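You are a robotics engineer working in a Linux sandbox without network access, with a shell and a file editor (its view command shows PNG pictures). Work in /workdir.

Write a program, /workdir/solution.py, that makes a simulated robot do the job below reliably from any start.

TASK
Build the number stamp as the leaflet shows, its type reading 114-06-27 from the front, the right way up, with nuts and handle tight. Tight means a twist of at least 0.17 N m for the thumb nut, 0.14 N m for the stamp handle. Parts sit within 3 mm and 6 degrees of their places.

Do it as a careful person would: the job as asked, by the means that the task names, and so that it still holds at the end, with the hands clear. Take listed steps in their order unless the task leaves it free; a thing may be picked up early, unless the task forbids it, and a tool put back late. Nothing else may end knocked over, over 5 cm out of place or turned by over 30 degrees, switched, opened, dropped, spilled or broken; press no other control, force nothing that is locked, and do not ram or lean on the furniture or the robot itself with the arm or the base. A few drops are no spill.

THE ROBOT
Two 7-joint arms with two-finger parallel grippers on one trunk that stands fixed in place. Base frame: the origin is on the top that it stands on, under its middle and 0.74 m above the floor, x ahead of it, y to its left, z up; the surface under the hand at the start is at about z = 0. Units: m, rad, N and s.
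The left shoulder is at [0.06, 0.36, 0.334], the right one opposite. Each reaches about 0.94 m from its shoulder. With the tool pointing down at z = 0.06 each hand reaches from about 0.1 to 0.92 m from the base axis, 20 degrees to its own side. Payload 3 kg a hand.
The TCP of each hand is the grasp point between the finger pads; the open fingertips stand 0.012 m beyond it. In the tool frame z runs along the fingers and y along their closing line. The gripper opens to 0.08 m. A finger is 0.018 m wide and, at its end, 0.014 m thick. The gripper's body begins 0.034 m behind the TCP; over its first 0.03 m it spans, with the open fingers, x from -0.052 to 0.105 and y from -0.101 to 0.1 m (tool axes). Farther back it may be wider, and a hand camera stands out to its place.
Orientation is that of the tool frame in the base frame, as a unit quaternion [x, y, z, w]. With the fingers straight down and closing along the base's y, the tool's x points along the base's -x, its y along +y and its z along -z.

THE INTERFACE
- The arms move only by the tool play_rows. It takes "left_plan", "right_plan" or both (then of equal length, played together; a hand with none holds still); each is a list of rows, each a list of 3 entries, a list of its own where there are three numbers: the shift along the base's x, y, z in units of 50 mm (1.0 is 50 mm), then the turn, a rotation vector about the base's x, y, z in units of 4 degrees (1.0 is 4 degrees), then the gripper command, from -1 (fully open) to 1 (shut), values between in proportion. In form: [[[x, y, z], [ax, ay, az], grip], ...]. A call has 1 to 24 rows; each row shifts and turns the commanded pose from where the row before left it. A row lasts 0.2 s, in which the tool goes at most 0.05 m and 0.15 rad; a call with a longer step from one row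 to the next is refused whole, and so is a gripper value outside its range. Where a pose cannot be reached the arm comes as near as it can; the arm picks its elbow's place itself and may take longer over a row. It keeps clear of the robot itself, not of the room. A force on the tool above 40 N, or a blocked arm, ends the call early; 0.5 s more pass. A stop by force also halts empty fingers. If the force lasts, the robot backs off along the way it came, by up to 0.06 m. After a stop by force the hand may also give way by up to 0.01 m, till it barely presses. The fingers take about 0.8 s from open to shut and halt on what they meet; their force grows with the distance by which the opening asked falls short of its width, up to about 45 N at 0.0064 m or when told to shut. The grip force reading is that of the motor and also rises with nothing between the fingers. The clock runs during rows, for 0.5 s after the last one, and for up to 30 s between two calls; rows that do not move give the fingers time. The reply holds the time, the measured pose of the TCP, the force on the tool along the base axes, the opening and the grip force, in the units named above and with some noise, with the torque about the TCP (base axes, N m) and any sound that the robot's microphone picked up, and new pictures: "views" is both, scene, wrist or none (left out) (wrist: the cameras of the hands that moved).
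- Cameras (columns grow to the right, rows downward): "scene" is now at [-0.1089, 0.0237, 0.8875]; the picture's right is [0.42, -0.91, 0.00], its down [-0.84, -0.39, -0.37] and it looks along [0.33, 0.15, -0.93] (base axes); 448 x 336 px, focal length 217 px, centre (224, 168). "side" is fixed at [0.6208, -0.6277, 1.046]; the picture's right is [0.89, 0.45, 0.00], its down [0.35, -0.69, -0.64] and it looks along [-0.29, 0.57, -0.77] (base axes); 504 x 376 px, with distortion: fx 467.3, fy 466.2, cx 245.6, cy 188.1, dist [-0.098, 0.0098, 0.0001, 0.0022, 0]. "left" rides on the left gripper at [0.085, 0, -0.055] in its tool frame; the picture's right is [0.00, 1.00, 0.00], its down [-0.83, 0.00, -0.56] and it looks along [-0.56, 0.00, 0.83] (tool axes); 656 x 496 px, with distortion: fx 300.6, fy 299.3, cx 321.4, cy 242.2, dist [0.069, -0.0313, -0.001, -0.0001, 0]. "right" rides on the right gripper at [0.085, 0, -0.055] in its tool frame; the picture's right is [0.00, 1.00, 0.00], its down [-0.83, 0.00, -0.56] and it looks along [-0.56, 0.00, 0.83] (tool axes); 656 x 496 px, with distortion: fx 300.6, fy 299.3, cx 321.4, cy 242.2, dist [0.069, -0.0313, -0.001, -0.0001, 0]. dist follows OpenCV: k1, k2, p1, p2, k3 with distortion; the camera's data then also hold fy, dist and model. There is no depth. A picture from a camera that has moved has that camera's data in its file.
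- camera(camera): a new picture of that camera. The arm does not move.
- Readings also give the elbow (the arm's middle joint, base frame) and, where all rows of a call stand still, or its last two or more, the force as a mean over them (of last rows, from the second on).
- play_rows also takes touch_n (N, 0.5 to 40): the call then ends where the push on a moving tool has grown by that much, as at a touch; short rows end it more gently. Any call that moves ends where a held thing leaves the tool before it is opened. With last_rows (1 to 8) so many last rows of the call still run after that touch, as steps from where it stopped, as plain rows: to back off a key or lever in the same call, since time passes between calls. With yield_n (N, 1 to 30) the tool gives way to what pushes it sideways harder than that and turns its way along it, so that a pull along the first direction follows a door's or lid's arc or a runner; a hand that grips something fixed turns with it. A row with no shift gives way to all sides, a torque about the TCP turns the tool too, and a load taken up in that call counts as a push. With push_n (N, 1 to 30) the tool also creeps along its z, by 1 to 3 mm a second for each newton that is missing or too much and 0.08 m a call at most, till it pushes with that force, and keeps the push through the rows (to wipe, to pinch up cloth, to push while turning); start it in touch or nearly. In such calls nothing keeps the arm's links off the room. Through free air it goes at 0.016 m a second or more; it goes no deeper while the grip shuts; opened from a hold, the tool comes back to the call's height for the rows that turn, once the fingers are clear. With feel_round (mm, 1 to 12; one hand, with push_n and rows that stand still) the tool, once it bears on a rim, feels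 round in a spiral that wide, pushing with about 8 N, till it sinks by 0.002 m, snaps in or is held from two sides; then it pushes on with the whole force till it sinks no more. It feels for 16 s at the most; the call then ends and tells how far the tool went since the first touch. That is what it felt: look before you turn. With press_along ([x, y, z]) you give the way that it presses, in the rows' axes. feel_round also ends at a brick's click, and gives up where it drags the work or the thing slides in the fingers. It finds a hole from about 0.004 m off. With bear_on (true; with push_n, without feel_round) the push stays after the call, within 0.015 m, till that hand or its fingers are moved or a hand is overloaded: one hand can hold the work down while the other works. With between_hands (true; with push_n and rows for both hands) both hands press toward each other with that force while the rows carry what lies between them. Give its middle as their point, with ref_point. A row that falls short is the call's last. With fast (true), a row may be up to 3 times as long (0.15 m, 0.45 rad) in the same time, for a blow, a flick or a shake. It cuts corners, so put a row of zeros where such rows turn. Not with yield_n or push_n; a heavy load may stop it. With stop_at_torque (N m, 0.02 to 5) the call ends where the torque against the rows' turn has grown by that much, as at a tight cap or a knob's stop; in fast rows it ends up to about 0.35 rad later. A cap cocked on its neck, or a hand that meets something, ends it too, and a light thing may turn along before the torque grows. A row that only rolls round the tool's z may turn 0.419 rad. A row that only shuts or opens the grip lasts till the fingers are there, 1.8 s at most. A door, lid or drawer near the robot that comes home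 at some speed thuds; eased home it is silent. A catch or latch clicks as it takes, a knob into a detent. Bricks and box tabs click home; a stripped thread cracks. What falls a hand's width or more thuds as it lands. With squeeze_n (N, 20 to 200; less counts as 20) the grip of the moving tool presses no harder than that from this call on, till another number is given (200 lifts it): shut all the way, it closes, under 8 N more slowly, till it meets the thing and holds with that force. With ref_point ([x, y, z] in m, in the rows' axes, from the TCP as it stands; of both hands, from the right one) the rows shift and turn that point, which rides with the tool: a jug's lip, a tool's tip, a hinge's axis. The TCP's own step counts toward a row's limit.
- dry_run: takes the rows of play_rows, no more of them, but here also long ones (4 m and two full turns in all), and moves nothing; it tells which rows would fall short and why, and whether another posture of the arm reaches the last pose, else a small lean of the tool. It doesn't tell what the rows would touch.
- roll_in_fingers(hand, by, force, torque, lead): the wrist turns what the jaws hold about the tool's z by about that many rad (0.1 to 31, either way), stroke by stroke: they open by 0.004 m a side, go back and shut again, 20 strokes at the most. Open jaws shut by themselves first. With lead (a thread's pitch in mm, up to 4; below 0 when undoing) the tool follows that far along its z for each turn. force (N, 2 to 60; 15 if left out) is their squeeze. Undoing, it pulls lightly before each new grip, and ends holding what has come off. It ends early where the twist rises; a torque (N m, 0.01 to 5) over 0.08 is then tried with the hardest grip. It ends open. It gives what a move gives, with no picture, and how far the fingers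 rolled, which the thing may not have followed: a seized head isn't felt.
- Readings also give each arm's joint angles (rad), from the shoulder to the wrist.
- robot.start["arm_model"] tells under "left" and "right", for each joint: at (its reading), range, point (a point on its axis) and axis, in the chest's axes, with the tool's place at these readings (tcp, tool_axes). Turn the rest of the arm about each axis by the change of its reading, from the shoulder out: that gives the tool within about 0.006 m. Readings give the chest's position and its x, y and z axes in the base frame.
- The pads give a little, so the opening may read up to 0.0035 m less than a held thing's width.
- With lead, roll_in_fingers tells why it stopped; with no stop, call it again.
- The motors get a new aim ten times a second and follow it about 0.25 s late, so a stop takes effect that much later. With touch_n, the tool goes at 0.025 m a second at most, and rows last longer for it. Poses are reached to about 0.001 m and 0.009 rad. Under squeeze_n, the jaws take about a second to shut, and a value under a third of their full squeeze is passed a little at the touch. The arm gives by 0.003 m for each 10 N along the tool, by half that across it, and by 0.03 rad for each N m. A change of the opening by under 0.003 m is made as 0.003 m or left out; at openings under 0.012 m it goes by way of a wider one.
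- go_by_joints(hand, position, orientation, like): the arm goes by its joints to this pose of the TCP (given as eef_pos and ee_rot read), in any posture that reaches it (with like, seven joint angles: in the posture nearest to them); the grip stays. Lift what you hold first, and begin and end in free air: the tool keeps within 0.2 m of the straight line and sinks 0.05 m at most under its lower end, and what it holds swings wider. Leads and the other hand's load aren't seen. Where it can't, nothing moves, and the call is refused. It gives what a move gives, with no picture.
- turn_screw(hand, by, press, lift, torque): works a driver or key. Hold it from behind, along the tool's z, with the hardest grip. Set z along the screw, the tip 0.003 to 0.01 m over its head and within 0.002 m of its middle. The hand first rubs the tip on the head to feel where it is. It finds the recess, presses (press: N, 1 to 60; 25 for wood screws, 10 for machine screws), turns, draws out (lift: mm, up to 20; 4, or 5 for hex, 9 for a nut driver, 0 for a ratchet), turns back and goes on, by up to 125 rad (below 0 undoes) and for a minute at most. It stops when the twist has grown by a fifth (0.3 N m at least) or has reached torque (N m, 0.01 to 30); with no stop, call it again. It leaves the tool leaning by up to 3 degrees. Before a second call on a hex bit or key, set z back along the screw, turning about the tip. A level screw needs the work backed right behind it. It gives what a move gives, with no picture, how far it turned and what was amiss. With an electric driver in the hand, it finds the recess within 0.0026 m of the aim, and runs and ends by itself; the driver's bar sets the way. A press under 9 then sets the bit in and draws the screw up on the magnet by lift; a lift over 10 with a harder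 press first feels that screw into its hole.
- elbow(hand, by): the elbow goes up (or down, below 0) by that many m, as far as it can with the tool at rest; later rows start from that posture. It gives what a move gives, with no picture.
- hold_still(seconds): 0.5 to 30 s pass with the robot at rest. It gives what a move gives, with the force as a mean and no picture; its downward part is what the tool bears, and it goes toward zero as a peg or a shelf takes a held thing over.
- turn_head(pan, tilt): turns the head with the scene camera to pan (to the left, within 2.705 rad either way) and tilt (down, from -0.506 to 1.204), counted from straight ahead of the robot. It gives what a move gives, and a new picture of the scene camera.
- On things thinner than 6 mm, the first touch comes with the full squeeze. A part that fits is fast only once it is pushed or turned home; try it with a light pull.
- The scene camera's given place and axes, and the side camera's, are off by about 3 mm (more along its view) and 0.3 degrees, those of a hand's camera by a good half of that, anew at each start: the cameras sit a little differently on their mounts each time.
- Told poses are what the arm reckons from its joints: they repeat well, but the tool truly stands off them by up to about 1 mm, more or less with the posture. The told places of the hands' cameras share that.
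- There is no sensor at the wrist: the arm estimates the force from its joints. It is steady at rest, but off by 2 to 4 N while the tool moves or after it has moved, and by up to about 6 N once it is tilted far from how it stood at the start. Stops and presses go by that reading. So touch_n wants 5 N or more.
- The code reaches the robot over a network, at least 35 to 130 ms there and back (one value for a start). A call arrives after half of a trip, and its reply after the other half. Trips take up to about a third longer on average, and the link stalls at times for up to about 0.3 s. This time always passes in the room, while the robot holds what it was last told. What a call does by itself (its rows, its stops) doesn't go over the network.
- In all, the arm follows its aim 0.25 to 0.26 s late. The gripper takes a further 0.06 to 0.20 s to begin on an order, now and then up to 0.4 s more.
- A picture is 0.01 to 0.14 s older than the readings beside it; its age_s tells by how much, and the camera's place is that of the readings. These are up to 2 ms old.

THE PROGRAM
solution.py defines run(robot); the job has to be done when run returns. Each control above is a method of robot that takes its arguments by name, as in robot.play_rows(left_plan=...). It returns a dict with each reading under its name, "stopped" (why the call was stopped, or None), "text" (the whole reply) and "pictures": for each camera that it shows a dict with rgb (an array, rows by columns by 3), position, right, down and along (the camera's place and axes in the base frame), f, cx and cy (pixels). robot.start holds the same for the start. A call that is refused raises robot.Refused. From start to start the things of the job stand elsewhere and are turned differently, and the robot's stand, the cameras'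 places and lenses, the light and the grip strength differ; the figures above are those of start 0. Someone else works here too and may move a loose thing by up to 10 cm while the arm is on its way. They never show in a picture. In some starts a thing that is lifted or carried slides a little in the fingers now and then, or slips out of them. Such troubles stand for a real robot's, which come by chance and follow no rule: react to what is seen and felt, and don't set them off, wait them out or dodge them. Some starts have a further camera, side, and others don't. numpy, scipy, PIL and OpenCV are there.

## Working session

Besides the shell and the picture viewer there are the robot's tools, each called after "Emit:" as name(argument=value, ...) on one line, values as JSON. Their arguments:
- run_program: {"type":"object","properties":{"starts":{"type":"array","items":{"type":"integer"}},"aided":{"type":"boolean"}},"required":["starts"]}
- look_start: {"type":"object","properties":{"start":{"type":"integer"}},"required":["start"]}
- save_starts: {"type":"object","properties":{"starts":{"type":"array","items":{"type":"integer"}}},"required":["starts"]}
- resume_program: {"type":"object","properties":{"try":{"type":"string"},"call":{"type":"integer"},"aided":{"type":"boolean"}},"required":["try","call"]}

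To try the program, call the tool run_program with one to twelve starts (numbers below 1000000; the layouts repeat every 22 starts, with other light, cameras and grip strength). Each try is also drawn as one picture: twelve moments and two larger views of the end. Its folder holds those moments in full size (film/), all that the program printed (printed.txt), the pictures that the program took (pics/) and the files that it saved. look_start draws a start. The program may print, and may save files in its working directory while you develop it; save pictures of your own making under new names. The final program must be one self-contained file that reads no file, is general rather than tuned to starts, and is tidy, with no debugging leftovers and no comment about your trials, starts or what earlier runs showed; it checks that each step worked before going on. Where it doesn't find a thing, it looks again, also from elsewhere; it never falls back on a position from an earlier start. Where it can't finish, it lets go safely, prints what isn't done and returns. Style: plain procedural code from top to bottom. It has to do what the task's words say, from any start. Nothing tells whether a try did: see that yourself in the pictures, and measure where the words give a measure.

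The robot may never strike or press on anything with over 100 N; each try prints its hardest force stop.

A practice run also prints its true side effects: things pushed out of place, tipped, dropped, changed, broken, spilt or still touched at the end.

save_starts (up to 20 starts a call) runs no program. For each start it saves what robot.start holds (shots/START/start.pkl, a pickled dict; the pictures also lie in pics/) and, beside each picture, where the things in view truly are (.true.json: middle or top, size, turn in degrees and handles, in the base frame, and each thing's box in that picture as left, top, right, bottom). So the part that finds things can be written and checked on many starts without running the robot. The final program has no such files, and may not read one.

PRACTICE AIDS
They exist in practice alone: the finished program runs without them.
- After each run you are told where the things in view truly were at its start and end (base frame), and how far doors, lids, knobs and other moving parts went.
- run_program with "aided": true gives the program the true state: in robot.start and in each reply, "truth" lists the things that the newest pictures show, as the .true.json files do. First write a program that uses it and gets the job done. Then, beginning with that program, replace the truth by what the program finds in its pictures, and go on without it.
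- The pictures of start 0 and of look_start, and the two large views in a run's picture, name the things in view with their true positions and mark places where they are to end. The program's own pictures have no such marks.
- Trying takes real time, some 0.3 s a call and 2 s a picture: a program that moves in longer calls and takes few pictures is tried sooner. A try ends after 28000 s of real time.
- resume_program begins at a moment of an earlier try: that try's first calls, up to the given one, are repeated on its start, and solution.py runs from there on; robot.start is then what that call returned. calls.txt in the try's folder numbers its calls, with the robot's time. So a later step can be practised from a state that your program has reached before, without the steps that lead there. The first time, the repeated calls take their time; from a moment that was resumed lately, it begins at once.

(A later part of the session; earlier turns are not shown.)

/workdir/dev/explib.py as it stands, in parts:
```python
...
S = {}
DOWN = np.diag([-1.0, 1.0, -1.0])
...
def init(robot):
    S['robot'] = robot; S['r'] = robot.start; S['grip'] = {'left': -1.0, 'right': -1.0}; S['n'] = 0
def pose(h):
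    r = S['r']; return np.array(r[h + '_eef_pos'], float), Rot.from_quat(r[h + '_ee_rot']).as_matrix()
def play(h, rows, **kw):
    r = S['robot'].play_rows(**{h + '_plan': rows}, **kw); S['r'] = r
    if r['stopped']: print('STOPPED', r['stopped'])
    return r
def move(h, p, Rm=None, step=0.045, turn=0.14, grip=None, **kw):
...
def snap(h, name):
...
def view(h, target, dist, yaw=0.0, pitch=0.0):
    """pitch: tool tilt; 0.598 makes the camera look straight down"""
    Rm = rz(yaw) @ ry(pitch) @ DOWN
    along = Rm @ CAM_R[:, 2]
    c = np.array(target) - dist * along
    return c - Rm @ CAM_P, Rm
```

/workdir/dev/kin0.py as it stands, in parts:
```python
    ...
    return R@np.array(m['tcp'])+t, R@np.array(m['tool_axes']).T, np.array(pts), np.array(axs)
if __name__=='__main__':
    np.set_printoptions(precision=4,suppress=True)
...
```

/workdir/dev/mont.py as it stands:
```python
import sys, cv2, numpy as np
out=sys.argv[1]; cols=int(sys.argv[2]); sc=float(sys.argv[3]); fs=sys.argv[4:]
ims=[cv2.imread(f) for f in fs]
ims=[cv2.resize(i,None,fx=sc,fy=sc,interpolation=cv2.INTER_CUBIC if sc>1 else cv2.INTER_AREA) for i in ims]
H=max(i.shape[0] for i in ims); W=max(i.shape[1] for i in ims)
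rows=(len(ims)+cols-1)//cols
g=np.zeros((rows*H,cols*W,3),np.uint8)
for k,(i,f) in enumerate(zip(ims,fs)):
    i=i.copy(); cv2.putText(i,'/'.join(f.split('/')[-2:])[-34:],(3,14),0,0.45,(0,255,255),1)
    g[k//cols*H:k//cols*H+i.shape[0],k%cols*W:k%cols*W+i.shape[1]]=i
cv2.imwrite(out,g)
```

```bash
cd /workdir/dev; cat > fitcol.py <<'EOF'
import pickle, numpy as np
from scipy.spatial.transform import Rotation as Rot
np.set_printoptions(precision=3,suppress=True,linewidth=200)
L=pickle.load(open('../runs/006_start20/log.pkl','rb'))
def std(h,q):
    q=np.array(q); s=1 if h=='right' else -1
    return np.array([s*q[0],q[1],s*q[2],-q[3],s*q[4],np.pi-q[5],s*q[6]+np.pi/4])
def frames(h,q):
    q=std(h,q)
    a=[0,0,0,0.0825,-0.0825,0,0.088]; d=[0.334,0,0.316,0,0.384,0,0]; al=np.array([0,-1,1,1,-1,1,1])*np.pi/2
    T=np.eye(4); T[:3,3]=[0.06,-0.36 if h=='right' else 0.36,0]; out=[T.copy()]
    for i in range(7):
        c,s,ca,sa=np.cos(q[i]),np.sin(q[i]),np.cos(al[i]),np.sin(al[i])
        T=T@np.array([[c,-s,0,a[i]],[s*ca,c*ca,-sa,-d[i]*sa],[s*sa,c*sa,ca,d[i]*ca],[0,0,0,1]]); out.append(T)
    H=np.eye(4); H[:3,:3]=Rot.from_rotvec([0,0,-np.pi/4]).as_matrix(); H[2,3]=0.207
    out.append(T@H); return out
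SP={0:[(0,0,0.05,0.08),(-0.09,0,0.05,0.075)],
1:[(0,-0.08,0,0.056),(0,-0.03,0,0.06),(0,-0.02,-0.06,0.06),(0,0,-0.12,0.06),(0,0,-0.17,0.06)],
2:[(0,0,0.03,0.056),(0,0,0.08,0.056),(0,-0.06,0.02,0.06),(0,-0.12,0,0.06),(0,-0.17,0,0.06)],
3:[(0,0,-0.06,0.055),(0,0,-0.1,0.06),(0.08,0.06,0,0.055),(0.08,0.02,0,0.055)],
4:[(0,0,0.02,0.055),(0,0,0.06,0.055),(-0.08,0.095,0,0.06),(-0.08,0.06,0,0.055)],
5:[(0,0.03,0,0.055),(0,0.082,0,0.05),(0,0,-0.22,0.06),(0,0.05,-0.18,0.045),(0,0.08,-0.13,0.035),(0,0.09,-0.08,0.035)],
6:[(0,0,0.009,0.05),(0.085,0.035,0,0.047),(0.085,-0.005,0,0.047)],
7:[(0,0,0.07,0.047),(0.045,0.045,0.085,0.03)],
8:[(0,y,z,0.027) for y in (-0.078,-0.03,0.03,0.078) for z in (-0.095,-0.058)]+[(0.085,0,-0.055,0.028),(0,0.047,-0.01,0.015),(0,-0.047,-0.01,0.015)]}
def sph(h,q):
    F=frames(h,q); o=[]
    for k,v in SP.items():
        for i,s in enumerate(v): o.append((*(F[k]@[*s[:3],1])[:3],s[3],k,i))
    return np.array(o)
if __name__=='__main__':
  for l in L[:75]:
    h=l['h']; o='left' if h=='right' else 'right'
    A=sph(h,l['q'+h[0]]); B=sph(o,l['q'+o[0]])
    why=l['dry'][l['dry'].find('(')+7:][:42]
    D=np.linalg.norm(A[:,None,:3]-B[None,:,:3],axis=2)-A[:,3,None]-B[None,:,3]
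    i,j=np.unravel_index(D.argmin(),D.shape)
    D2=np.linalg.norm(A[:,None,:3]-A[None,:,:3],axis=2)-A[:,3,None]-A[None,:,3]; D2[~((A[:,4,None]>=5)&(A[None,:,4]<=2))]=9
    i2,j2=np.unravel_index(D2.argmin(),D2.shape)
    F=frames(h,l['q'+h[0]])[-1]
    print(h[0],why[-14:],'other %.3f'%D.min(),A[i,4:],B[j,4:],'self %.3f'%D2.min(),A[i2,4:],A[j2,4:],np.array(l['q'+h[0]]).round(2), '%.4f'%np.linalg.norm(F[:3,3]-l['p']))
EOF
python3 fitcol.py | cut -c1-170
```

```text
l r arm; short b other 0.067 [6. 1.] [2. 1.] self 0.201 [5. 2.] [2. 4.] [-1.6  -0.73  2.85  1.82  0.33  0.64  1.05] 0.0013
l er arm; short  other 0.072 [6. 0.] [2. 1.] self 0.205 [5. 2.] [2. 4.] [-1.42 -0.8   2.56  1.76  1.2   0.98  0.44] 0.0006
l r arm; short b other 0.068 [6. 1.] [2. 1.] self 0.201 [5. 2.] [2. 4.] [-1.58 -0.73  2.82  1.82  0.35  0.64  1.83] 0.0005
l er arm; short  other 0.070 [6. 0.] [2. 1.] self 0.204 [5. 2.] [2. 4.] [-1.6  -0.74  2.8   1.77  1.04  0.86  1.31] 0.0009
l r arm; short b other 0.086 [6. 0.] [2. 1.] self 0.201 [5. 2.] [2. 4.] [-1.21 -0.94  2.3   1.81  1.03  0.87  2.01] 0.0004
l er arm; short  other 0.075 [ 8. 10.] [0. 0.] self 0.205 [5. 2.] [2. 4.] [-1.29 -0.88  2.38  1.76  1.33  1.09  1.97] 0.0007
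l r arm; short b other 0.060 [8. 7.] [0. 0.] self 0.201 [5. 2.] [2. 4.] [-1.6  -0.73  2.83  1.82  0.35  0.65  0.23] 0.0005
l er arm; short  other 0.065 [8. 7.] [1. 4.] self 0.204 [5. 2.] [2. 4.] [-1.4  -0.81  2.54  1.77  1.22  0.98 -0.37] 0.0009
l r arm; short b other 0.072 [6. 0.] [2. 1.] self 0.201 [5. 2.] [2. 4.] [-1.57 -0.74  2.79  1.82  0.38  0.65 -0.57] 0.0009
l er arm; short  other 0.069 [8. 9.] [0. 0.] self 0.205 [5. 2.] [2. 4.] [-1.4  -0.81  2.55  1.77  1.22  0.98 -1.14] 0.0012
l ot's body; sho other 0.021 [6. 1.] [2. 1.] self 0.178 [5. 2.] [2. 4.] [-1.02 -0.71  2.44  2.09  0.8   0.63  0.86] 0.0004
l er arm; short  other 0.070 [8. 9.] [0. 0.] self 0.170 [5. 3.] [2. 4.] [-1.06 -0.64  2.44  2.17  1.61  0.66  0.11] 0.0006
l t's body; shor other 0.039 [6. 1.] [2. 1.] self 0.174 [5. 2.] [2. 4.] [-1.01 -0.69  2.42  2.14  0.83  0.62  1.61] 0.0008
l er arm; short  other 0.084 [6. 0.] [2. 1.] self 0.170 [5. 3.] [2. 4.] [-1.09 -0.62  2.47  2.17  1.61  0.64  0.9 ] 0.0013
l t's body; shor other 0.107 [6. 1.] [2. 1.] self 0.160 [5. 2.] [2. 4.] [-0.89 -0.71  2.25  2.28  1.06  0.62  2.07] 0.0006
l er arm; short  other 0.082 [ 8. 10.] [0. 0.] self 0.171 [5. 3.] [2. 4.] [-1.09 -0.63  2.47  2.17  1.61  0.63  1.67] 0.0010
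l ot's body; sho other 0.030 [6. 1.] [2. 1.] self 0.176 [5. 2.] [2. 4.] [-1.04 -0.68  2.45  2.12  0.78  0.61  0.05] 0.0007
l er arm; short  other 0.063 [8. 7.] [1. 4.] self 0.171 [5. 3.] [2. 4.] [-1.06 -0.64  2.43  2.17  1.62  0.66 -0.7 ] 0.0003
l er arm; short  other 0.011 [6. 1.] [2. 1.] self 0.181 [5. 2.] [2. 4.] [-1.05 -0.7   2.48  2.07  0.74  0.62 -0.66] 0.0007
l er arm; short  other 0.070 [8. 8.] [1. 4.] self 0.170 [5. 3.] [2. 4.] [-1.07 -0.63  2.45  2.17  1.61  0.65 -1.46] 0.0009
l r arm; short b other 0.066 [7. 1.] [2. 1.] self 0.181 [5. 2.] [2. 4.] [-1.56 -0.51  2.84  2.07  0.42  0.47  0.52] 0.0013
l er arm; short  other 0.066 [6. 0.] [2. 1.] self 0.202 [5. 2.] [2. 4.] [-1.32 -0.69  2.44  1.8   1.13  1.06  0.52] 0.0003
l r arm; short b other 0.080 [6. 0.] [2. 1.] self 0.196 [5. 2.] [2. 4.] [-1.66 -0.56  2.85  1.88  0.29  0.72  1.76] 0.0004
l er arm; short  other 0.067 [6. 0.] [2. 1.] self 0.202 [5. 2.] [2. 4.] [-1.31 -0.7   2.43  1.8   1.14  1.06  1.32] 0.0006
l r arm; short b other 0.080 [6. 0.] [2. 1.] self 0.198 [5. 2.] [2. 4.] [-1.13 -0.83  2.18  1.85  0.96  0.95  2.01] 0.0007
l er arm; short  other 0.051 [8. 0.] [2. 1.] self 0.202 [5. 2.] [2. 4.] [-1.26 -0.73  2.36  1.8   1.18  1.09  2.07] 0.0005
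l r arm; short b other 0.081 [6. 0.] [2. 1.] self 0.197 [5. 2.] [2. 4.] [-1.6  -0.58  2.78  1.87  0.28  0.74  0.22] 0.0009
l er arm; short  other 0.058 [8. 6.] [2. 1.] self 0.202 [5. 2.] [2. 4.] [-1.35 -0.68  2.47  1.8   1.11  1.04 -0.28] 0.0004
l r arm; short b other 0.081 [7. 1.] [2. 1.] self 0.197 [5. 2.] [2. 4.] [-1.61 -0.58  2.79  1.87  0.28  0.74 -0.55] 0.0002
l er arm; short  other 0.049 [8. 6.] [2. 1.] self 0.202 [5. 2.] [2. 4.] [-1.35 -0.68  2.48  1.8   1.12  1.04 -1.04] 0.0004
l er arm; short  other 0.017 [6. 2.] [2. 1.] self 0.173 [5. 2.] [2. 4.] [-1.05 -0.5   2.44  2.15  0.52  0.67  1.03] 0.0007
l er arm; short  other 0.056 [8. 6.] [2. 1.] self 0.162 [5. 3.] [2. 4.] [-1.05 -0.43  2.42  2.24  1.37  0.59  0.27] 0.0013
l er arm; short  other 0.016 [6. 2.] [2. 1.] self 0.174 [5. 2.] [2. 4.] [-1.05 -0.5   2.43  2.14  0.52  0.68  1.83] 0.0001
l er arm; short  other 0.088 [6. 0.] [2. 1.] self 0.162 [5. 3.] [2. 4.] [-1.07 -0.42  2.44  2.24  1.36  0.58  1.07] 0.0002
l t's body; shor other 0.105 [6. 2.] [2. 1.] self 0.157 [5. 2.] [2. 4.] [-0.63 -0.71  1.93  2.31  1.04  0.82  2.07] 0.0003
l er arm; short  other 0.082 [8. 0.] [2. 1.] self 0.162 [5. 3.] [2. 4.] [-0.78 -0.59  2.1   2.24  1.51  0.77  1.81] 0.0007
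l er arm; short  other 0.016 [6. 2.] [2. 1.] self 0.174 [5. 2.] [2. 4.] [-1.   -0.52  2.39  2.14  0.56  0.68  0.21] 0.0013
l er arm; short  other 0.036 [8. 6.] [2. 1.] self 0.163 [5. 3.] [2. 4.] [-1.08 -0.42  2.45  2.24  1.34  0.58 -0.52] 0.0006
l er arm; short  other 0.023 [6. 2.] [2. 1.] self 0.172 [5. 2.] [2. 4.] [-0.98 -0.51  2.36  2.16  0.58  0.68 -0.59] 0.0006
l er arm; short  other 0.065 [8. 8.] [2. 1.] self 0.162 [5. 3.] [2. 4.] [-1.07 -0.42  2.43  2.24  1.36  0.59 -1.3 ] 0.0008
l t's body; shor other 0.181 [6. 1.] [2. 1.] self 0.083 [5. 5.] [1. 0.] [-0.64 -0.5   2.18  2.63  1.13  0.45  0.52] 0.0005
l t's body; shor other 0.181 [6. 1.] [2. 1.] self 0.084 [5. 5.] [1. 0.] [-0.73 -0.42  2.29  2.66  1.03  0.36 -0.2 ] 0.0010
l t's body; shor other 0.174 [8. 8.] [0. 0.] self 0.095 [5. 5.] [1. 0.] [-0.9  -0.36  2.42  2.67  0.89  0.3  -0.89] 0.0004
l t's body; shor other 0.091 [8. 7.] [0. 0.] self 0.140 [5. 2.] [2. 4.] [-1.09 -0.43  2.63  2.45  0.6   0.36  1.01] 0.0006
l t's body; shor other 0.089 [6. 1.] [2. 1.] self 0.144 [5. 2.] [2. 4.] [-0.99 -0.48  2.53  2.42  0.72  0.42  0.11] 0.0004
l t's body; shor other 0.082 [8. 8.] [0. 0.] self 0.143 [5. 2.] [2. 4.] [-1.   -0.47  2.53  2.43  0.72  0.41 -0.65] 0.0012
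l ot's body; sho other 0.138 [8. 6.] [2. 1.] self 0.096 [5. 2.] [2. 4.] [ 0.71 -0.21  0.81  2.8   0.31  0.51  1.23] 0.0004
l ot's body; sho other 0.176 [8. 8.] [2. 1.] self 0.091 [5. 2.] [2. 4.] [ 1.16 -0.2   0.54  2.83  0.22  0.48  0.7 ] 0.0003
l ot's body; sho other 0.149 [8. 8.] [2. 1.] self 0.095 [5. 2.] [2. 4.] [ 1.05 -0.17  0.44  2.81  0.15  0.49 -0.22] 0.0006
l ot's body; sho other 0.134 [8. 6.] [2. 1.] self 0.103 [5. 2.] [2. 4.] [-0.39  0.28  1.93  2.75 -0.51  0.55  2.  ] 0.0008
l ot's body; sho other 0.117 [7. 1.] [2. 1.] self 0.120 [5. 2.] [2. 4.] [-0.12  0.28  1.57  2.62 -0.54  0.58  1.11] 0.0008
l ot's body; sho other 0.132 [8. 8.] [2. 1.] self 0.112 [5. 2.] [2. 4.] [-0.19  0.44  1.68  2.68 -0.78  0.66  0.59] 0.0004
r ot's body; sho other 0.320 [5. 1.] [2. 1.] self 0.062 [5. 2.] [2. 4.] [ 0.83  0.1   0.27  3.04  1.58 -0.03 -1.18] 0.0003
r t the shoulder other 0.280 [5. 4.] [2. 1.] self 0.028 [6. 0.] [2. 1.] [-0.28 -1.48  1.81  3.04  1.57  1.64 -0.87] 0.0003
r t the shoulder other 0.281 [5. 4.] [2. 1.] self 0.028 [6. 0.] [2. 1.] [-0.27 -1.54  1.8   3.03  1.57  1.72 -0.88] 0.0008
r  the shoulder) other 0.281 [5. 4.] [2. 1.] self 0.029 [6. 0.] [2. 1.] [-0.51 -0.67  1.83  3.03  1.69  0.65 -1.83] 0.0007
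r t the shoulder other 0.279 [5. 4.] [2. 1.] self 0.028 [6. 0.] [2. 1.] [-0.28 -1.46  1.81  3.03  1.57  1.63 -1.67] 0.0008
r  the shoulder) other 0.280 [5. 4.] [2. 1.] self 0.028 [6. 0.] [2. 1.] [-0.27 -1.53  1.8   3.03  1.57  1.7  -1.68] 0.0005
r  the shoulder) other 0.307 [5. 5.] [2. 1.] self 0.037 [6. 0.] [2. 1.] [-0.86 -0.25  2.03  3.03  1.58  0.22 -2.67] 0.0002
r t the shoulder other 0.279 [5. 4.] [2. 1.] self 0.028 [6. 0.] [2. 1.] [-0.29 -1.46  1.81  3.03  1.57  1.63 -2.44] 0.0004
r t the shoulder other 0.280 [5. 4.] [2. 1.] self 0.028 [6. 0.] [2. 1.] [-0.27 -1.53  1.8   3.03  1.57  1.7  -2.44] 0.0005
r  the shoulder) other 0.277 [5. 4.] [2. 1.] self 0.029 [6. 0.] [2. 1.] [-0.47 -0.78  1.82  3.03  1.72  0.76 -0.22] 0.0002
r t the shoulder other 0.279 [5. 4.] [2. 1.] self 0.028 [6. 0.] [2. 1.] [-0.28 -1.47  1.81  3.03  1.57  1.64 -0.07] 0.0006
r t the shoulder other 0.281 [5. 4.] [2. 1.] self 0.027 [6. 0.] [2. 1.] [-0.26 -1.54  1.81  3.04  1.57  1.71 -0.07] 0.0004
r  the shoulder) other 0.278 [5. 4.] [2. 1.] self 0.029 [6. 0.] [2. 1.] [-0.49 -0.73  1.83  3.03  1.7   0.71  0.55] 0.0009
r t the shoulder other 0.279 [5. 4.] [2. 1.] self 0.028 [6. 0.] [2. 1.] [-0.28 -1.47  1.81  3.03  1.57  1.63  0.7 ] 0.0006
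r  the shoulder) other 0.281 [5. 4.] [2. 1.] self 0.028 [6. 0.] [2. 1.] [-0.27 -1.54  1.8   3.03  1.57  1.71  0.7 ] 0.0002
r  the shoulder) other 0.269 [4. 3.] [2. 1.] self 0.028 [6. 0.] [2. 1.] [-0.59 -1.2   1.81  3.03  1.57  1.22  0.06] 0.0004
r  the shoulder) other 0.251 [4. 3.] [2. 1.] self 0.028 [6. 0.] [2. 1.] [-0.72 -1.15  1.82  3.03  1.57  1.14 -0.05] 0.0006
r  the shoulder) other 0.244 [4. 3.] [2. 1.] self 0.028 [6. 0.] [2. 1.] [-0.75 -1.19  1.82  3.03  1.57  1.18 -0.09] 0.0007
r  the shoulder) other 0.241 [4. 3.] [2. 1.] self 0.028 [6. 0.] [2. 1.] [-0.77 -1.21  1.81  3.04  1.57  1.19 -0.12] 0.0003
r  the shoulder) other 0.239 [4. 3.] [2. 1.] self 0.028 [6. 0.] [2. 1.] [-0.79 -1.2   1.82  3.03  1.58  1.19 -0.16] 0.0007
r  the shoulder) other 0.238 [4. 3.] [2. 1.] self 0.027 [6. 0.] [2. 1.] [-0.79 -1.21  1.82  3.04  1.58  1.2  -0.17] 0.0009
r  the shoulder) other 0.237 [4. 3.] [2. 1.] self 0.029 [6. 0.] [2. 1.] [-0.8  -1.21  1.82  3.03  1.57  1.19 -0.19] 0.0005
r  the shoulder) other 0.237 [4. 3.] [2. 1.] self 0.029 [6. 0.] [2. 1.] [-0.8  -1.2   1.83  3.03  1.58  1.18 -0.21] 0.0002
```

```bash
cd /workdir/dev; cat > kin1.py <<'EOF'
SIGN = {'left': -1.0, 'right': 1.0}
SHOULDER = {'left': np.array([0.06, 0.36, 0.334]), 'right': np.array([0.06, -0.36, 0.334])}
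Q_LO = np.array([-2.862, -1.728, -2.862, 0.105, -2.862, -0.576, -3.648])
Q_HI = np.array([2.862, 1.728, 2.862, 3.037, 2.862, 3.124, 2.077])
UPPER, ELBOW, FORE, WRIST, TOOL = 0.316, 0.0825, 0.384, 0.088, 0.207

def spin(axis, angles):
    c, s = np.cos(angles), np.sin(angles)
    i, j = [(1, 2), (2, 0), (0, 1)][axis]
    M = np.zeros(np.shape(angles) + (3, 3))
    M[..., axis, axis] = 1
    M[..., i, i] = M[..., j, j] = c
    M[..., j, i], M[..., i, j] = s, -s
    return M

def link_frames(hand, Q):
    Q = np.atleast_2d(Q); s = SIGN[hand]
    steps = [(0, 0, 0), (0, 0, 0), (0, 0, UPPER), (ELBOW, 0, 0), (-ELBOW, 0, FORE), (0, 0, 0), (-WRIST, 0, TOOL)]
    R = np.broadcast_to(np.eye(3), (len(Q), 3, 3)); p = np.broadcast_to(SHOULDER[hand], (len(Q), 3))
    out = []
    for k, step in enumerate(steps):
        p = p + R @ np.array(step, float)
        R = R @ (spin(1, Q[:, k]) if k % 2 else spin(2, s * Q[:, k]))
        out.append((p, R))
    return out

def postures(hand, p, R, count=144):
    s = SIGN[hand]
    q7 = np.linspace(Q_LO[6], Q_HI[6], count)
    R6 = R @ spin(2, -s * q7)
    v = p - R6 @ np.array([-WRIST, 0, TOOL]) - SHOULDER[hand]
    d = np.linalg.norm(v, axis=1)
    la, lb = np.hypot(UPPER, ELBOW), np.hypot(FORE, ELBOW)
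    with np.errstate(invalid='ignore'):
        q4 = np.arccos((d * d - la * la - lb * lb) / (2 * la * lb)) + np.arctan2(ELBOW, UPPER) + np.arctan2(ELBOW, FORE)
        u = np.einsum('nji,j->ni', spin(1, q4), [ELBOW, 0, UPPER]) + [-ELBOW, 0, FORE]
        w = np.einsum('nji,nj->ni', R6, v)
        half = np.arccos(u[:, 2] / np.hypot(w[:, 0], w[:, 2]))
    found = []
    for side in (1, -1):
        q6 = (-np.arctan2(w[:, 0], w[:, 2]) + side * half + 1.5) % (2 * np.pi) - 1.5
        w5 = np.einsum('nij,nj->ni', spin(1, q6), w)
        q5 = np.arctan2(-w5[:, 1] * np.sign(u[:, 0]), w5[:, 0] * np.sign(u[:, 0]))
        R3 = R6 @ spin(1, -q6) @ spin(2, -q5) @ spin(1, -q4)
        for flip in (1, -1):
            q1 = np.arctan2(flip * R3[:, 1, 2], flip * R3[:, 0, 2])
            q2 = flip * np.arccos(np.clip(R3[:, 2, 2], -1, 1))
            q3 = np.arctan2(flip * R3[:, 2, 1], -flip * R3[:, 2, 0])
            found.append(np.stack([s * q1, q2, s * q3, q4, s * q5, q6, q7], 1))
    Q = np.concatenate(found)
    return Q[np.all((Q > Q_LO) & (Q < Q_HI), axis=1)]
EOF
cat > t1.py <<'EOF'
exec(open('explib.py').read()); exec(open('kin1.py').read())
import time
rng=np.random.default_rng(0)
for h in SIGN:
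    St=pickle.load(open('../shots/0/start.pkl','rb'))
    p,R=link_frames(h,np.array(St[h+'_joint angles']))[-1]; print(p,St[h+'_eef_pos'],Rot.from_matrix(R[0]).as_quat())
    for k in range(4):
        q=rng.uniform(Q_LO,Q_HI); q[3]=rng.uniform(1,3)
        p,R=link_frames(h,q)[-1]; t=time.time(); Q=postures(h,p[0],R[0]); t=time.time()-t
        P,RR=link_frames(h,Q)[-1]
        print(len(Q),np.abs(P-p).max(),np.abs(RR-R).max(),np.abs(Q-q).max(1).min(),t)
EOF
python3 t1.py
cat > e4.py <<'EOF'
def pick_q(h, p, Rm):
    Q = postures(h, np.array(p), Rm)
    if not len(Q): return None
    F = link_frames(h, Q)
    marg = np.minimum(Q - Q_LO, Q_HI - Q)
    cost = 2 * np.abs(F[3][1][:, 2, 1]) + (np.maximum(0.5 - marg, 0) ** 2).sum(1) * 8 + 0.1 * np.abs(Q[:, 2]) + 0.15 * np.linalg.norm(Q - S['r'][h + '_joint angles'], axis=1) - 3 * F[3][0][:, 2]
    return Q[cost.argmin()]
def goj(h, p, Rm):
    q = pick_q(h, p, Rm)
    if q is None: print('no ik', p); return False
    t = S['r']['clock']; q0 = np.array(S['r'][h + '_joint angles'])
    try:
        r = S['robot'].go_by_joints(hand=h, position=list(p), orientation=list(Rot.from_matrix(Rm).as_quat()), like=list(q))
        S['r'] = r
        print('GO %.1fs dq %.2f' % (r['clock'] - t, np.abs(q - q0).max()), q.round(2), (r[h + '_joint angles'] - q).round(2), ((r[h + '_eef_pos'] - np.array(p)) * 1000).round(1), r['stopped'])
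        return True
    except S['robot'].Refused as e:
        print('REFUSED', h, p, q.round(2), e); return False
def run(robot):
    init(robot)
    move('left', [0.35, 0.5, 0.35])
    move('right', pose('right')[0] + [-0.05, 0, 0.1])
    h = 'right'
    goj(h, [0.33, -0.15, 0.2], DOWN)
    for d in [[0, 0, 0], [0, 0, 0], [.3, 0, 0], [.3, 0, 0], [.3, 0, 0], [.3, 0, 0], [-.3, 0, 0], [-.3, 0, 0], [-.3, 0, 0], [-.3, 0, 0], [0, .5, 0], [0, .5, 0], [0, -.5, 0], [0, -.5, 0], [0, 0, -20], [0, 0, 0], [0, 0, 20], [0, 0, 0]]:
        r = play(h, [[list(np.array(d) / 50), [0, 0, 0], -1]])
        print(d, ((np.array(r[h + '_eef_pos']) - [0.33, -0.15, 0.2]) * 1000).round(1), r[h + '_ee_rot'], r[h + '_joint angles'], r[h + '_contact_force'], r['clock'])
    fc = np.array([0.328, -0.046, 0.02]); a = np.radians(-72); ax = np.array([np.cos(a), np.sin(a), 0])
    for off, d, yaw, pitch in [(0, .2, 18, .598), (0.08, .14, 18, .598), (-0.08, .14, 18, .598), (0.08, .125, 18, 0), (0, .125, 18, 0), (-0.08, .125, 18, 0), (0.08, .125, 108, 0), (0.0, .125, 108, 0), (-0.08, .125, 108, 0), (0.08, .125, -72, 0), (0.08, 0.15, 18, -0.3)]:
        if goj(h, *view(h, fc + off * ax, d, np.radians(yaw), pitch)): snap(h, 'frame')
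    for tgt, d, yaw, pitch in [([0.428, -0.142, 0.01], .11, 0, 0), ([0.428, -0.142, 0.01], .13, 0, 0.598), ([0.391, -0.263, 0.01], .11, 0, -0.3), ([0.469, -0.24, 0.02], .12, 0, -0.3), ([0.469, -0.24, 0.02], .14, 0, 0.598),
                               ([0.29, -0.29, 0.01], .16, 0, 0.598), ([0.16, -0.153, 0.01], .2, 30, 0.598), ([0.137, -0.153, 0.01], .14, 60, 0.3), ([0.137, -0.1, 0.01], .125, 90, 0.0),
                               ([0.24, 0.0, 0.02], .2, 0, 0.598), ([0.24, -0.08, 0.02], .14, 0, 0.598), ([0.24, 0.08, 0.02], .14, 0, 0.598), ([0.24, -0.07, 0.02], .14, 0, 0), ([0.24, 0.02, 0.02], .14, 0, 0), ([0.24, 0.1, 0.02], .14, 0, 0), ([0.24, -0.07, 0.02], .14, 90, 0), ([0.24, 0.1, 0.02], .14, 90, 0),
                               ([0.316, 0.27, 0.04], .17, 10, 0.598), ([0.28, 0.22, 0.04], .12, 10, 0), ([0.3, 0.22, 0.04], .12, 100, 0)]:
        if goj(h, *view(h, tgt, d, np.radians(yaw), pitch)): snap(h, 'part')
EOF
cat explib.py kin1.py e4.py > ../solution.py
```

```text
[[0.32528108 0.50439419 0.2716308 ]] [0.3254, 0.5047, 0.2721] [2.87911596e-04 9.99999926e-01 1.28459884e-04 2.18705577e-04]
52 3.3306690738754696e-16 4.440892098500626e-16 0.030859054580057776 0.000438690185546875
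114 4.996003610813204e-16 6.661338147750939e-16 0.020537157854436217 0.0003180503845214844
268 4.191091917959966e-15 6.8833827526759706e-15 0.0040318692356091645 0.00025534629821777344
84 4.440892098500626e-16 5.551115123125783e-16 0.1449845912975194 0.00025272369384765625
[[0.55366579 0.08577628 0.33061897]] [0.5534, 0.0859, 0.3302] [4.61100018e-04 9.99999452e-01 4.37786969e-04 8.31490464e-04]
119 6.106226635438361e-16 5.551115123125783e-16 0.01788199911079455 0.0002791881561279297
185 4.440892098500626e-16 6.106226635438361e-16 0.022976955608821237 0.0002586841583251953
271 6.106226635438361e-16 8.326672684688674e-16 0.0032752050641371433 0.00023818016052246094
92 5.551115123125783e-16 6.661338147750939e-16 0.00121353557510806 0.00025343894958496094
```

Emit:
run_program(starts=[10], aided=true)

```text
start 10: the program ran to its end; ended at 95 s after 83 calls; force stops 0; side effects: none; picture: runs/007_start10/film.png
truly, at the start (base frame, m): stamp frame middle [0.328, -0.046, 0.023], turned -72.0 degrees; number type middle [0.313, 0.285, 0.023], turned -80.0 degrees; number type middle [0.376, 0.249, 0.023], turned -80.0 degrees; number type middle [0.274, 0.185, 0.023], turned -80.0 degrees; dash type middle [0.361, 0.34, 0.023], turned -80.0 degrees; number type middle [0.25, 0.321, 0.023], turned -80.0 degrees; number type middle [0.329, 0.195, 0.023], turned -80.0 degrees; dash type middle [0.266, 0.231, 0.023], turned -80.0 degrees; number type middle [0.369, 0.295, 0.023], turned -80.0 degrees; number type middle [0.306, 0.331, 0.023], turned -80.0 degrees; stamp cover middle [0.137, -0.153, 0.008], turned 97.0 degrees; thumb nut middle [0.428, -0.142, 0.008], turned 8.0 degrees; thumb nut middle [0.391, -0.263, 0.008], turned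 -125.0 degrees; stamp handle middle [0.469, -0.24, 0.018], turned -78.0 degrees; stamp leaflet middle [0.58, 0.035, 0.133], turned -86.0 degrees; cover rest middle [0.29, -0.29, 0.006], turned -90.0 degrees
truly, at the end (base frame, m): stamp frame middle [0.328, -0.046, 0.023], turned -72.0 degrees; number type middle [0.313, 0.285, 0.023], turned -80.0 degrees; number type middle [0.376, 0.249, 0.023], turned -80.0 degrees; number type middle [0.274, 0.185, 0.023], turned -80.0 degrees; dash type middle [0.361, 0.34, 0.023], turned -80.0 degrees; number type middle [0.25, 0.321, 0.023], turned -80.0 degrees; number type middle [0.329, 0.195, 0.023], turned -80.0 degrees; dash type middle [0.266, 0.231, 0.023], turned -80.0 degrees; number type middle [0.369, 0.295, 0.023], turned -80.0 degrees; number type middle [0.306, 0.331, 0.023], turned -80.0 degrees; stamp cover middle [0.137, -0.153, 0.008], turned 97.0 degrees; thumb nut middle [0.428, -0.142, 0.008], turned 8.0 degrees; thumb nut middle [0.391, -0.263, 0.008], turned -125.0 degrees; stamp handle middle [0.437, -0.294, 0.013], turned 18.0 degrees; spare type middle [0.321, 0.24, 0.023], turned -80.0 degrees; spare type middle [0.258, 0.276, 0.023], turned -80.0 degrees
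3  0.   0.2] None
GO 4.1s dq 2.27 [ 0.5   0.34  0.01  2.55 -0.01  0.25  0.52] [ 0.    0.   -0.   -0.    0.01  0.   -0.01] [-0.  -0.3 -0.5] None
GO 2.0s dq 0.82 [0.39 0.55 0.03 2.08 0.24 1.08 0.24] [-0.03 -0.    0.03  0.01 -0.02 -0.01  0.01] [-0.6 -0.1  0.2] None
GO 3.8s dq 2.16 [ 1.09  0.37 -0.52  2.58  2.39  0.02 -1.77] [ 0.05  0.   -0.03  0.02 -0.07  0.01  0.08] [-0.4 -0.8  0.3] None
GO 2.0s dq 0.80 [ 0.58  0.35 -0.02  2.55  1.51 -0.15 -0.97] [ 0.03  0.   -0.03 -0.    0.01  0.01  0.  ] [ 0.1  0.3 -0.8] None
GO 2.8s dq 1.37 [ 0.25  0.52 -0.03  2.05  0.15  1.16  0.12] [-0.  0.  0. -0.  0.  0. -0.] [ 0.4 -0.2  0.2] None
GO 2.0s dq 0.65 [ 0.22  0.13 -0.02  2.7   0.14  0.91  0.08] [ 0.01  0.   -0.02 -0.    0.01  0.   -0.01] [-0.1 -0.2 -0.2] None
GO 2.3s dq 0.88 [ 1.11 -0.05 -0.2   2.78  0.25  0.99  0.2 ] [-0.07  0.    0.07 -0.    0.    0.01 -0.  ] [ 0.   0.5 -0.1] None
GO 1.8s dq 0.52 [ 0.88 -0.04  0.32  3.    0.12  0.48  0.04] [-0.01 -0.    0.01  0.    0.   -0.01 -0.  ] [-0.  -0.3 -0.1] None
GO 4.3s dq 2.64 [ 0.82  0.36  0.65  2.58  2.44 -0.34 -2.61] [-0.09  0.02  0.1   0.02 -0.1  -0.02  0.11] [ 0.  -0.   0.1] None
GO 5.0s dq 2.97 [ 0.92  0.21 -0.05  2.38  0.53  1.04  0.48] [-0.03 -0.    0.03  0.   -0.01 -0.01  0.01] [ 0.3  0.  -0.1] None
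GO 1.3s dq 0.17 [0.72 0.26 0.03 2.54 0.52 0.87 0.32] [-0.02 -0.    0.02  0.   -0.   -0.01  0.  ] [-0.2 -0.5 -0.1] None
GO 1.6s dq 0.40 [0.96 0.49 0.01 2.14 0.59 0.97 0.52] [-0.03  0.    0.03 -0.   -0.02 -0.01  0.01] [0.2 0.5 0.3] None
GO 2.1s dq 0.76 [ 1.03  0.04 -0.03  2.89  0.01  0.21  1.  ] [ 0.02  0.   -0.02  0.   -0.01 -0.    0.01] [-0.4  0.1 -0.3] None
GO 1.4s dq 0.24 [ 1.11  0.19  0.    2.65 -0.    0.31  1.12] [-0.01  0.    0.   -0.   -0.01  0.01  0.01] [-0.1  0.7 -0.3] None
GO 1.3s dq 0.24 [ 1.17  0.33  0.02  2.41 -0.01  0.41  1.2 ] [-0.01  0.    0.01 -0.01 -0.01  0.01  0.01] [-0.2  0.8 -0.1] None
GO 3.3s dq 1.73 [ 0.88  0.05  0.13  2.88 -0.03  0.21 -0.53] [-0.1  -0.    0.09  0.   -0.01 -0.    0.  ] [ 0.  -0.1  0.3] None
GO 1.7s dq 0.49 [ 1.2   0.33  0.01  2.39 -0.    0.42 -0.37] [ 0.02 -0.   -0.01 -0.    0.02  0.   -0.01] [-0.3  0.2  0.2] None
GO 3.2s dq 1.40 [ 1.04  1.04 -0.05  1.    0.47  1.54  0.72] [-0.02 -0.    0.04  0.   -0.03 -0.01  0.01] [ 0.1 -0.  -0.2] None
GO 2.4s dq 0.90 [ 1.21  0.6  -0.02  1.9   0.02  0.64  1.  ] [-0.01  0.    0.01 -0.   -0.    0.    0.  ] [-0.2 -0.1 -0.4] None
GO 3.1s dq 1.57 [ 1.21  0.63 -0.02  1.85  0.02  0.67 -0.57] [ 0.02  0.   -0.01 -0.    0.01  0.   -0.  ] [-0.6 -0.3 -0.6] None
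```

```bash
cd /workdir/runs/007_start10; head -24 printed.txt | cut -c1-170; ls snap*png | wc -l; python3 ../../dev/mont.py /tmp/a.png 3 1 snap_00[1-9]*.png; python3 ../../dev/mont.py /tmp/b.png 3 1 snap_01[1-9]*.png
```

```text
GO 1.6s dq 0.47 [ 0.69 -0.41 -0.03  2.88 -0.02  0.67  0.68] [-0.01 -0.    0.02  0.    0.01 -0.   -0.01] [-0.2  0.2  0.2] None
[0, 0, 0] [ 0.  -0.2 -0.1] [-0.001, 1.0, 0.0, 0.0] [0.675, -0.405, -0.017, 2.878, -0.01, 0.668, 0.667] [0.8, -0.8, 2.0] 5.0
[0, 0, 0] [ 0.  -0.1 -0.1] [-0.001, 1.0, 0.0, 0.0] [0.675, -0.405, -0.017, 2.878, -0.01, 0.668, 0.667] [0.7, -0.9, 1.9] 5.8
[0.3, 0, 0] [ 0.1 -0.1 -0.1] [-0.001, 1.0, 0.0, 0.0] [0.675, -0.405, -0.017, 2.878, -0.01, 0.668, 0.667] [0.7, -0.8, 2.0] 6.6
[0.3, 0, 0] [ 0.1 -0.1 -0.1] [-0.001, 1.0, 0.0, 0.0] [0.675, -0.405, -0.017, 2.878, -0.01, 0.668, 0.667] [0.6, -0.8, 2.2] 7.4
[0.3, 0, 0] [ 1.2 -0.1 -0.5] [-0.001, 1.0, 0.0, 0.0] [0.675, -0.401, -0.017, 2.876, -0.012, 0.668, 0.667] [-0.7, 0.0, 1.1] 8.2
[0.3, 0, 0] [ 1.1 -0.2 -0.5] [-0.001, 1.0, 0.0, 0.0] [0.675, -0.401, -0.017, 2.876, -0.012, 0.668, 0.667] [-0.5, -0.1, 0.9] 9.1
[-0.3, 0, 0] [ 1.1 -0.1 -0.5] [-0.001, 1.0, 0.0, 0.0] [0.675, -0.401, -0.017, 2.876, -0.012, 0.668, 0.667] [-0.6, 0.0, 0.8] 9.9
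[-0.3, 0, 0] [ 1.1 -0.1 -0.5] [-0.001, 1.0, 0.0, 0.0] [0.675, -0.401, -0.017, 2.876, -0.012, 0.668, 0.667] [-0.5, 0.1, 1.0] 10.7
[-0.3, 0, 0] [ 0.  -0.2 -0.3] [-0.001, 1.0, 0.0, 0.0] [0.675, -0.405, -0.017, 2.878, -0.01, 0.668, 0.667] [0.7, -1.1, 0.4] 11.5
[-0.3, 0, 0] [ 0.1 -0.2 -0.3] [-0.001, 1.0, 0.0, 0.0] [0.675, -0.405, -0.017, 2.878, -0.01, 0.668, 0.667] [0.9, -1.0, 0.6] 12.3
[0, 0.5, 0] [-0.1  0.9 -0.5] [-0.001, 1.0, 0.0, 0.0] [0.677, -0.403, -0.016, 2.876, -0.01, 0.668, 0.668] [-0.1, -1.4, 0.1] 13.1
[0, 0.5, 0] [-0.1  0.8 -0.5] [-0.001, 1.0, 0.0, 0.0] [0.677, -0.403, -0.016, 2.876, -0.01, 0.668, 0.668] [-0.2, -1.4, 0.3] 13.9
[0, -0.5, 0] [-0.1  0.8 -0.5] [-0.001, 1.0, 0.0, 0.0] [0.677, -0.403, -0.016, 2.876, -0.01, 0.668, 0.668] [-0.1, -1.4, 0.3] 14.7
[0, -0.5, 0] [-0.1 -0.3 -0.6] [-0.001, 1.0, 0.0, 0.0] [0.675, -0.405, -0.017, 2.878, -0.01, 0.668, 0.667] [0.7, -0.5, -0.7] 15.6
[0, 0, -20] [ -0.2   0.3 -19.9] [-0.001, 1.0, 0.0, 0.0] [0.674, -0.344, -0.014, 2.892, -0.009, 0.593, 0.667] [-0.1, -1.5, 0.1] 16.4
[0, 0, 0] [ -0.4   0.1 -19.8] [-0.001, 1.0, 0.0, 0.0] [0.674, -0.346, -0.014, 2.894, -0.009, 0.593, 0.667] [-0.2, -1.5, -0.1] 17.2
[0, 0, 20] [-0.5 -0.1  0.2] [-0.001, 1.0, 0.0, 0.0] [0.672, -0.408, -0.01, 2.878, -0.007, 0.672, 0.667] [1.6, -0.3, 0.1] 18.0
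[0, 0, 0] [-0.1  0.  -0.1] [-0.001, 1.0, 0.0, 0.0] [0.672, -0.407, -0.012, 2.878, -0.007, 0.67, 0.667] [-0.2, -0.5, 0.6] 18.8
GO 2.0s dq 0.75 [0.67 0.34 0.06 2.16 0.23 1.2  0.28] [-0.02  0.    0.02 -0.   -0.01  0.    0.01] [ 0.2 -0.  -0.1] None
GO 1.2s dq 0.14 [0.55 0.42 0.03 2.25 0.16 1.06 0.16] [ 0.02 -0.   -0.02  0.    0.01 -0.   -0.01] [-0.4 -0.4 -0.4] None
GO 1.5s dq 0.31 [ 0.88  0.55 -0.02  2.01  0.34  1.13  0.32] [-0.02 -0.    0.03  0.   -0.02 -0.    0.01] [-0.1  0.1  0.5] None
GO 2.2s dq 0.90 [ 0.67  0.17  0.    2.74 -0.    0.23  0.36] [-0.01 -0.    0.01 -0.    0.01  0.   -0.02] [-0.  -0.2  0.6] None
GO 1.3s dq 0.22 [ 0.88  0.23 -0.03  2.63  0.02  0.28  0.52] [ 0.01  0.   -0.01 -0.   -0.01  0.    0.01] [-0.1  0.4 -0.5] None
31
```

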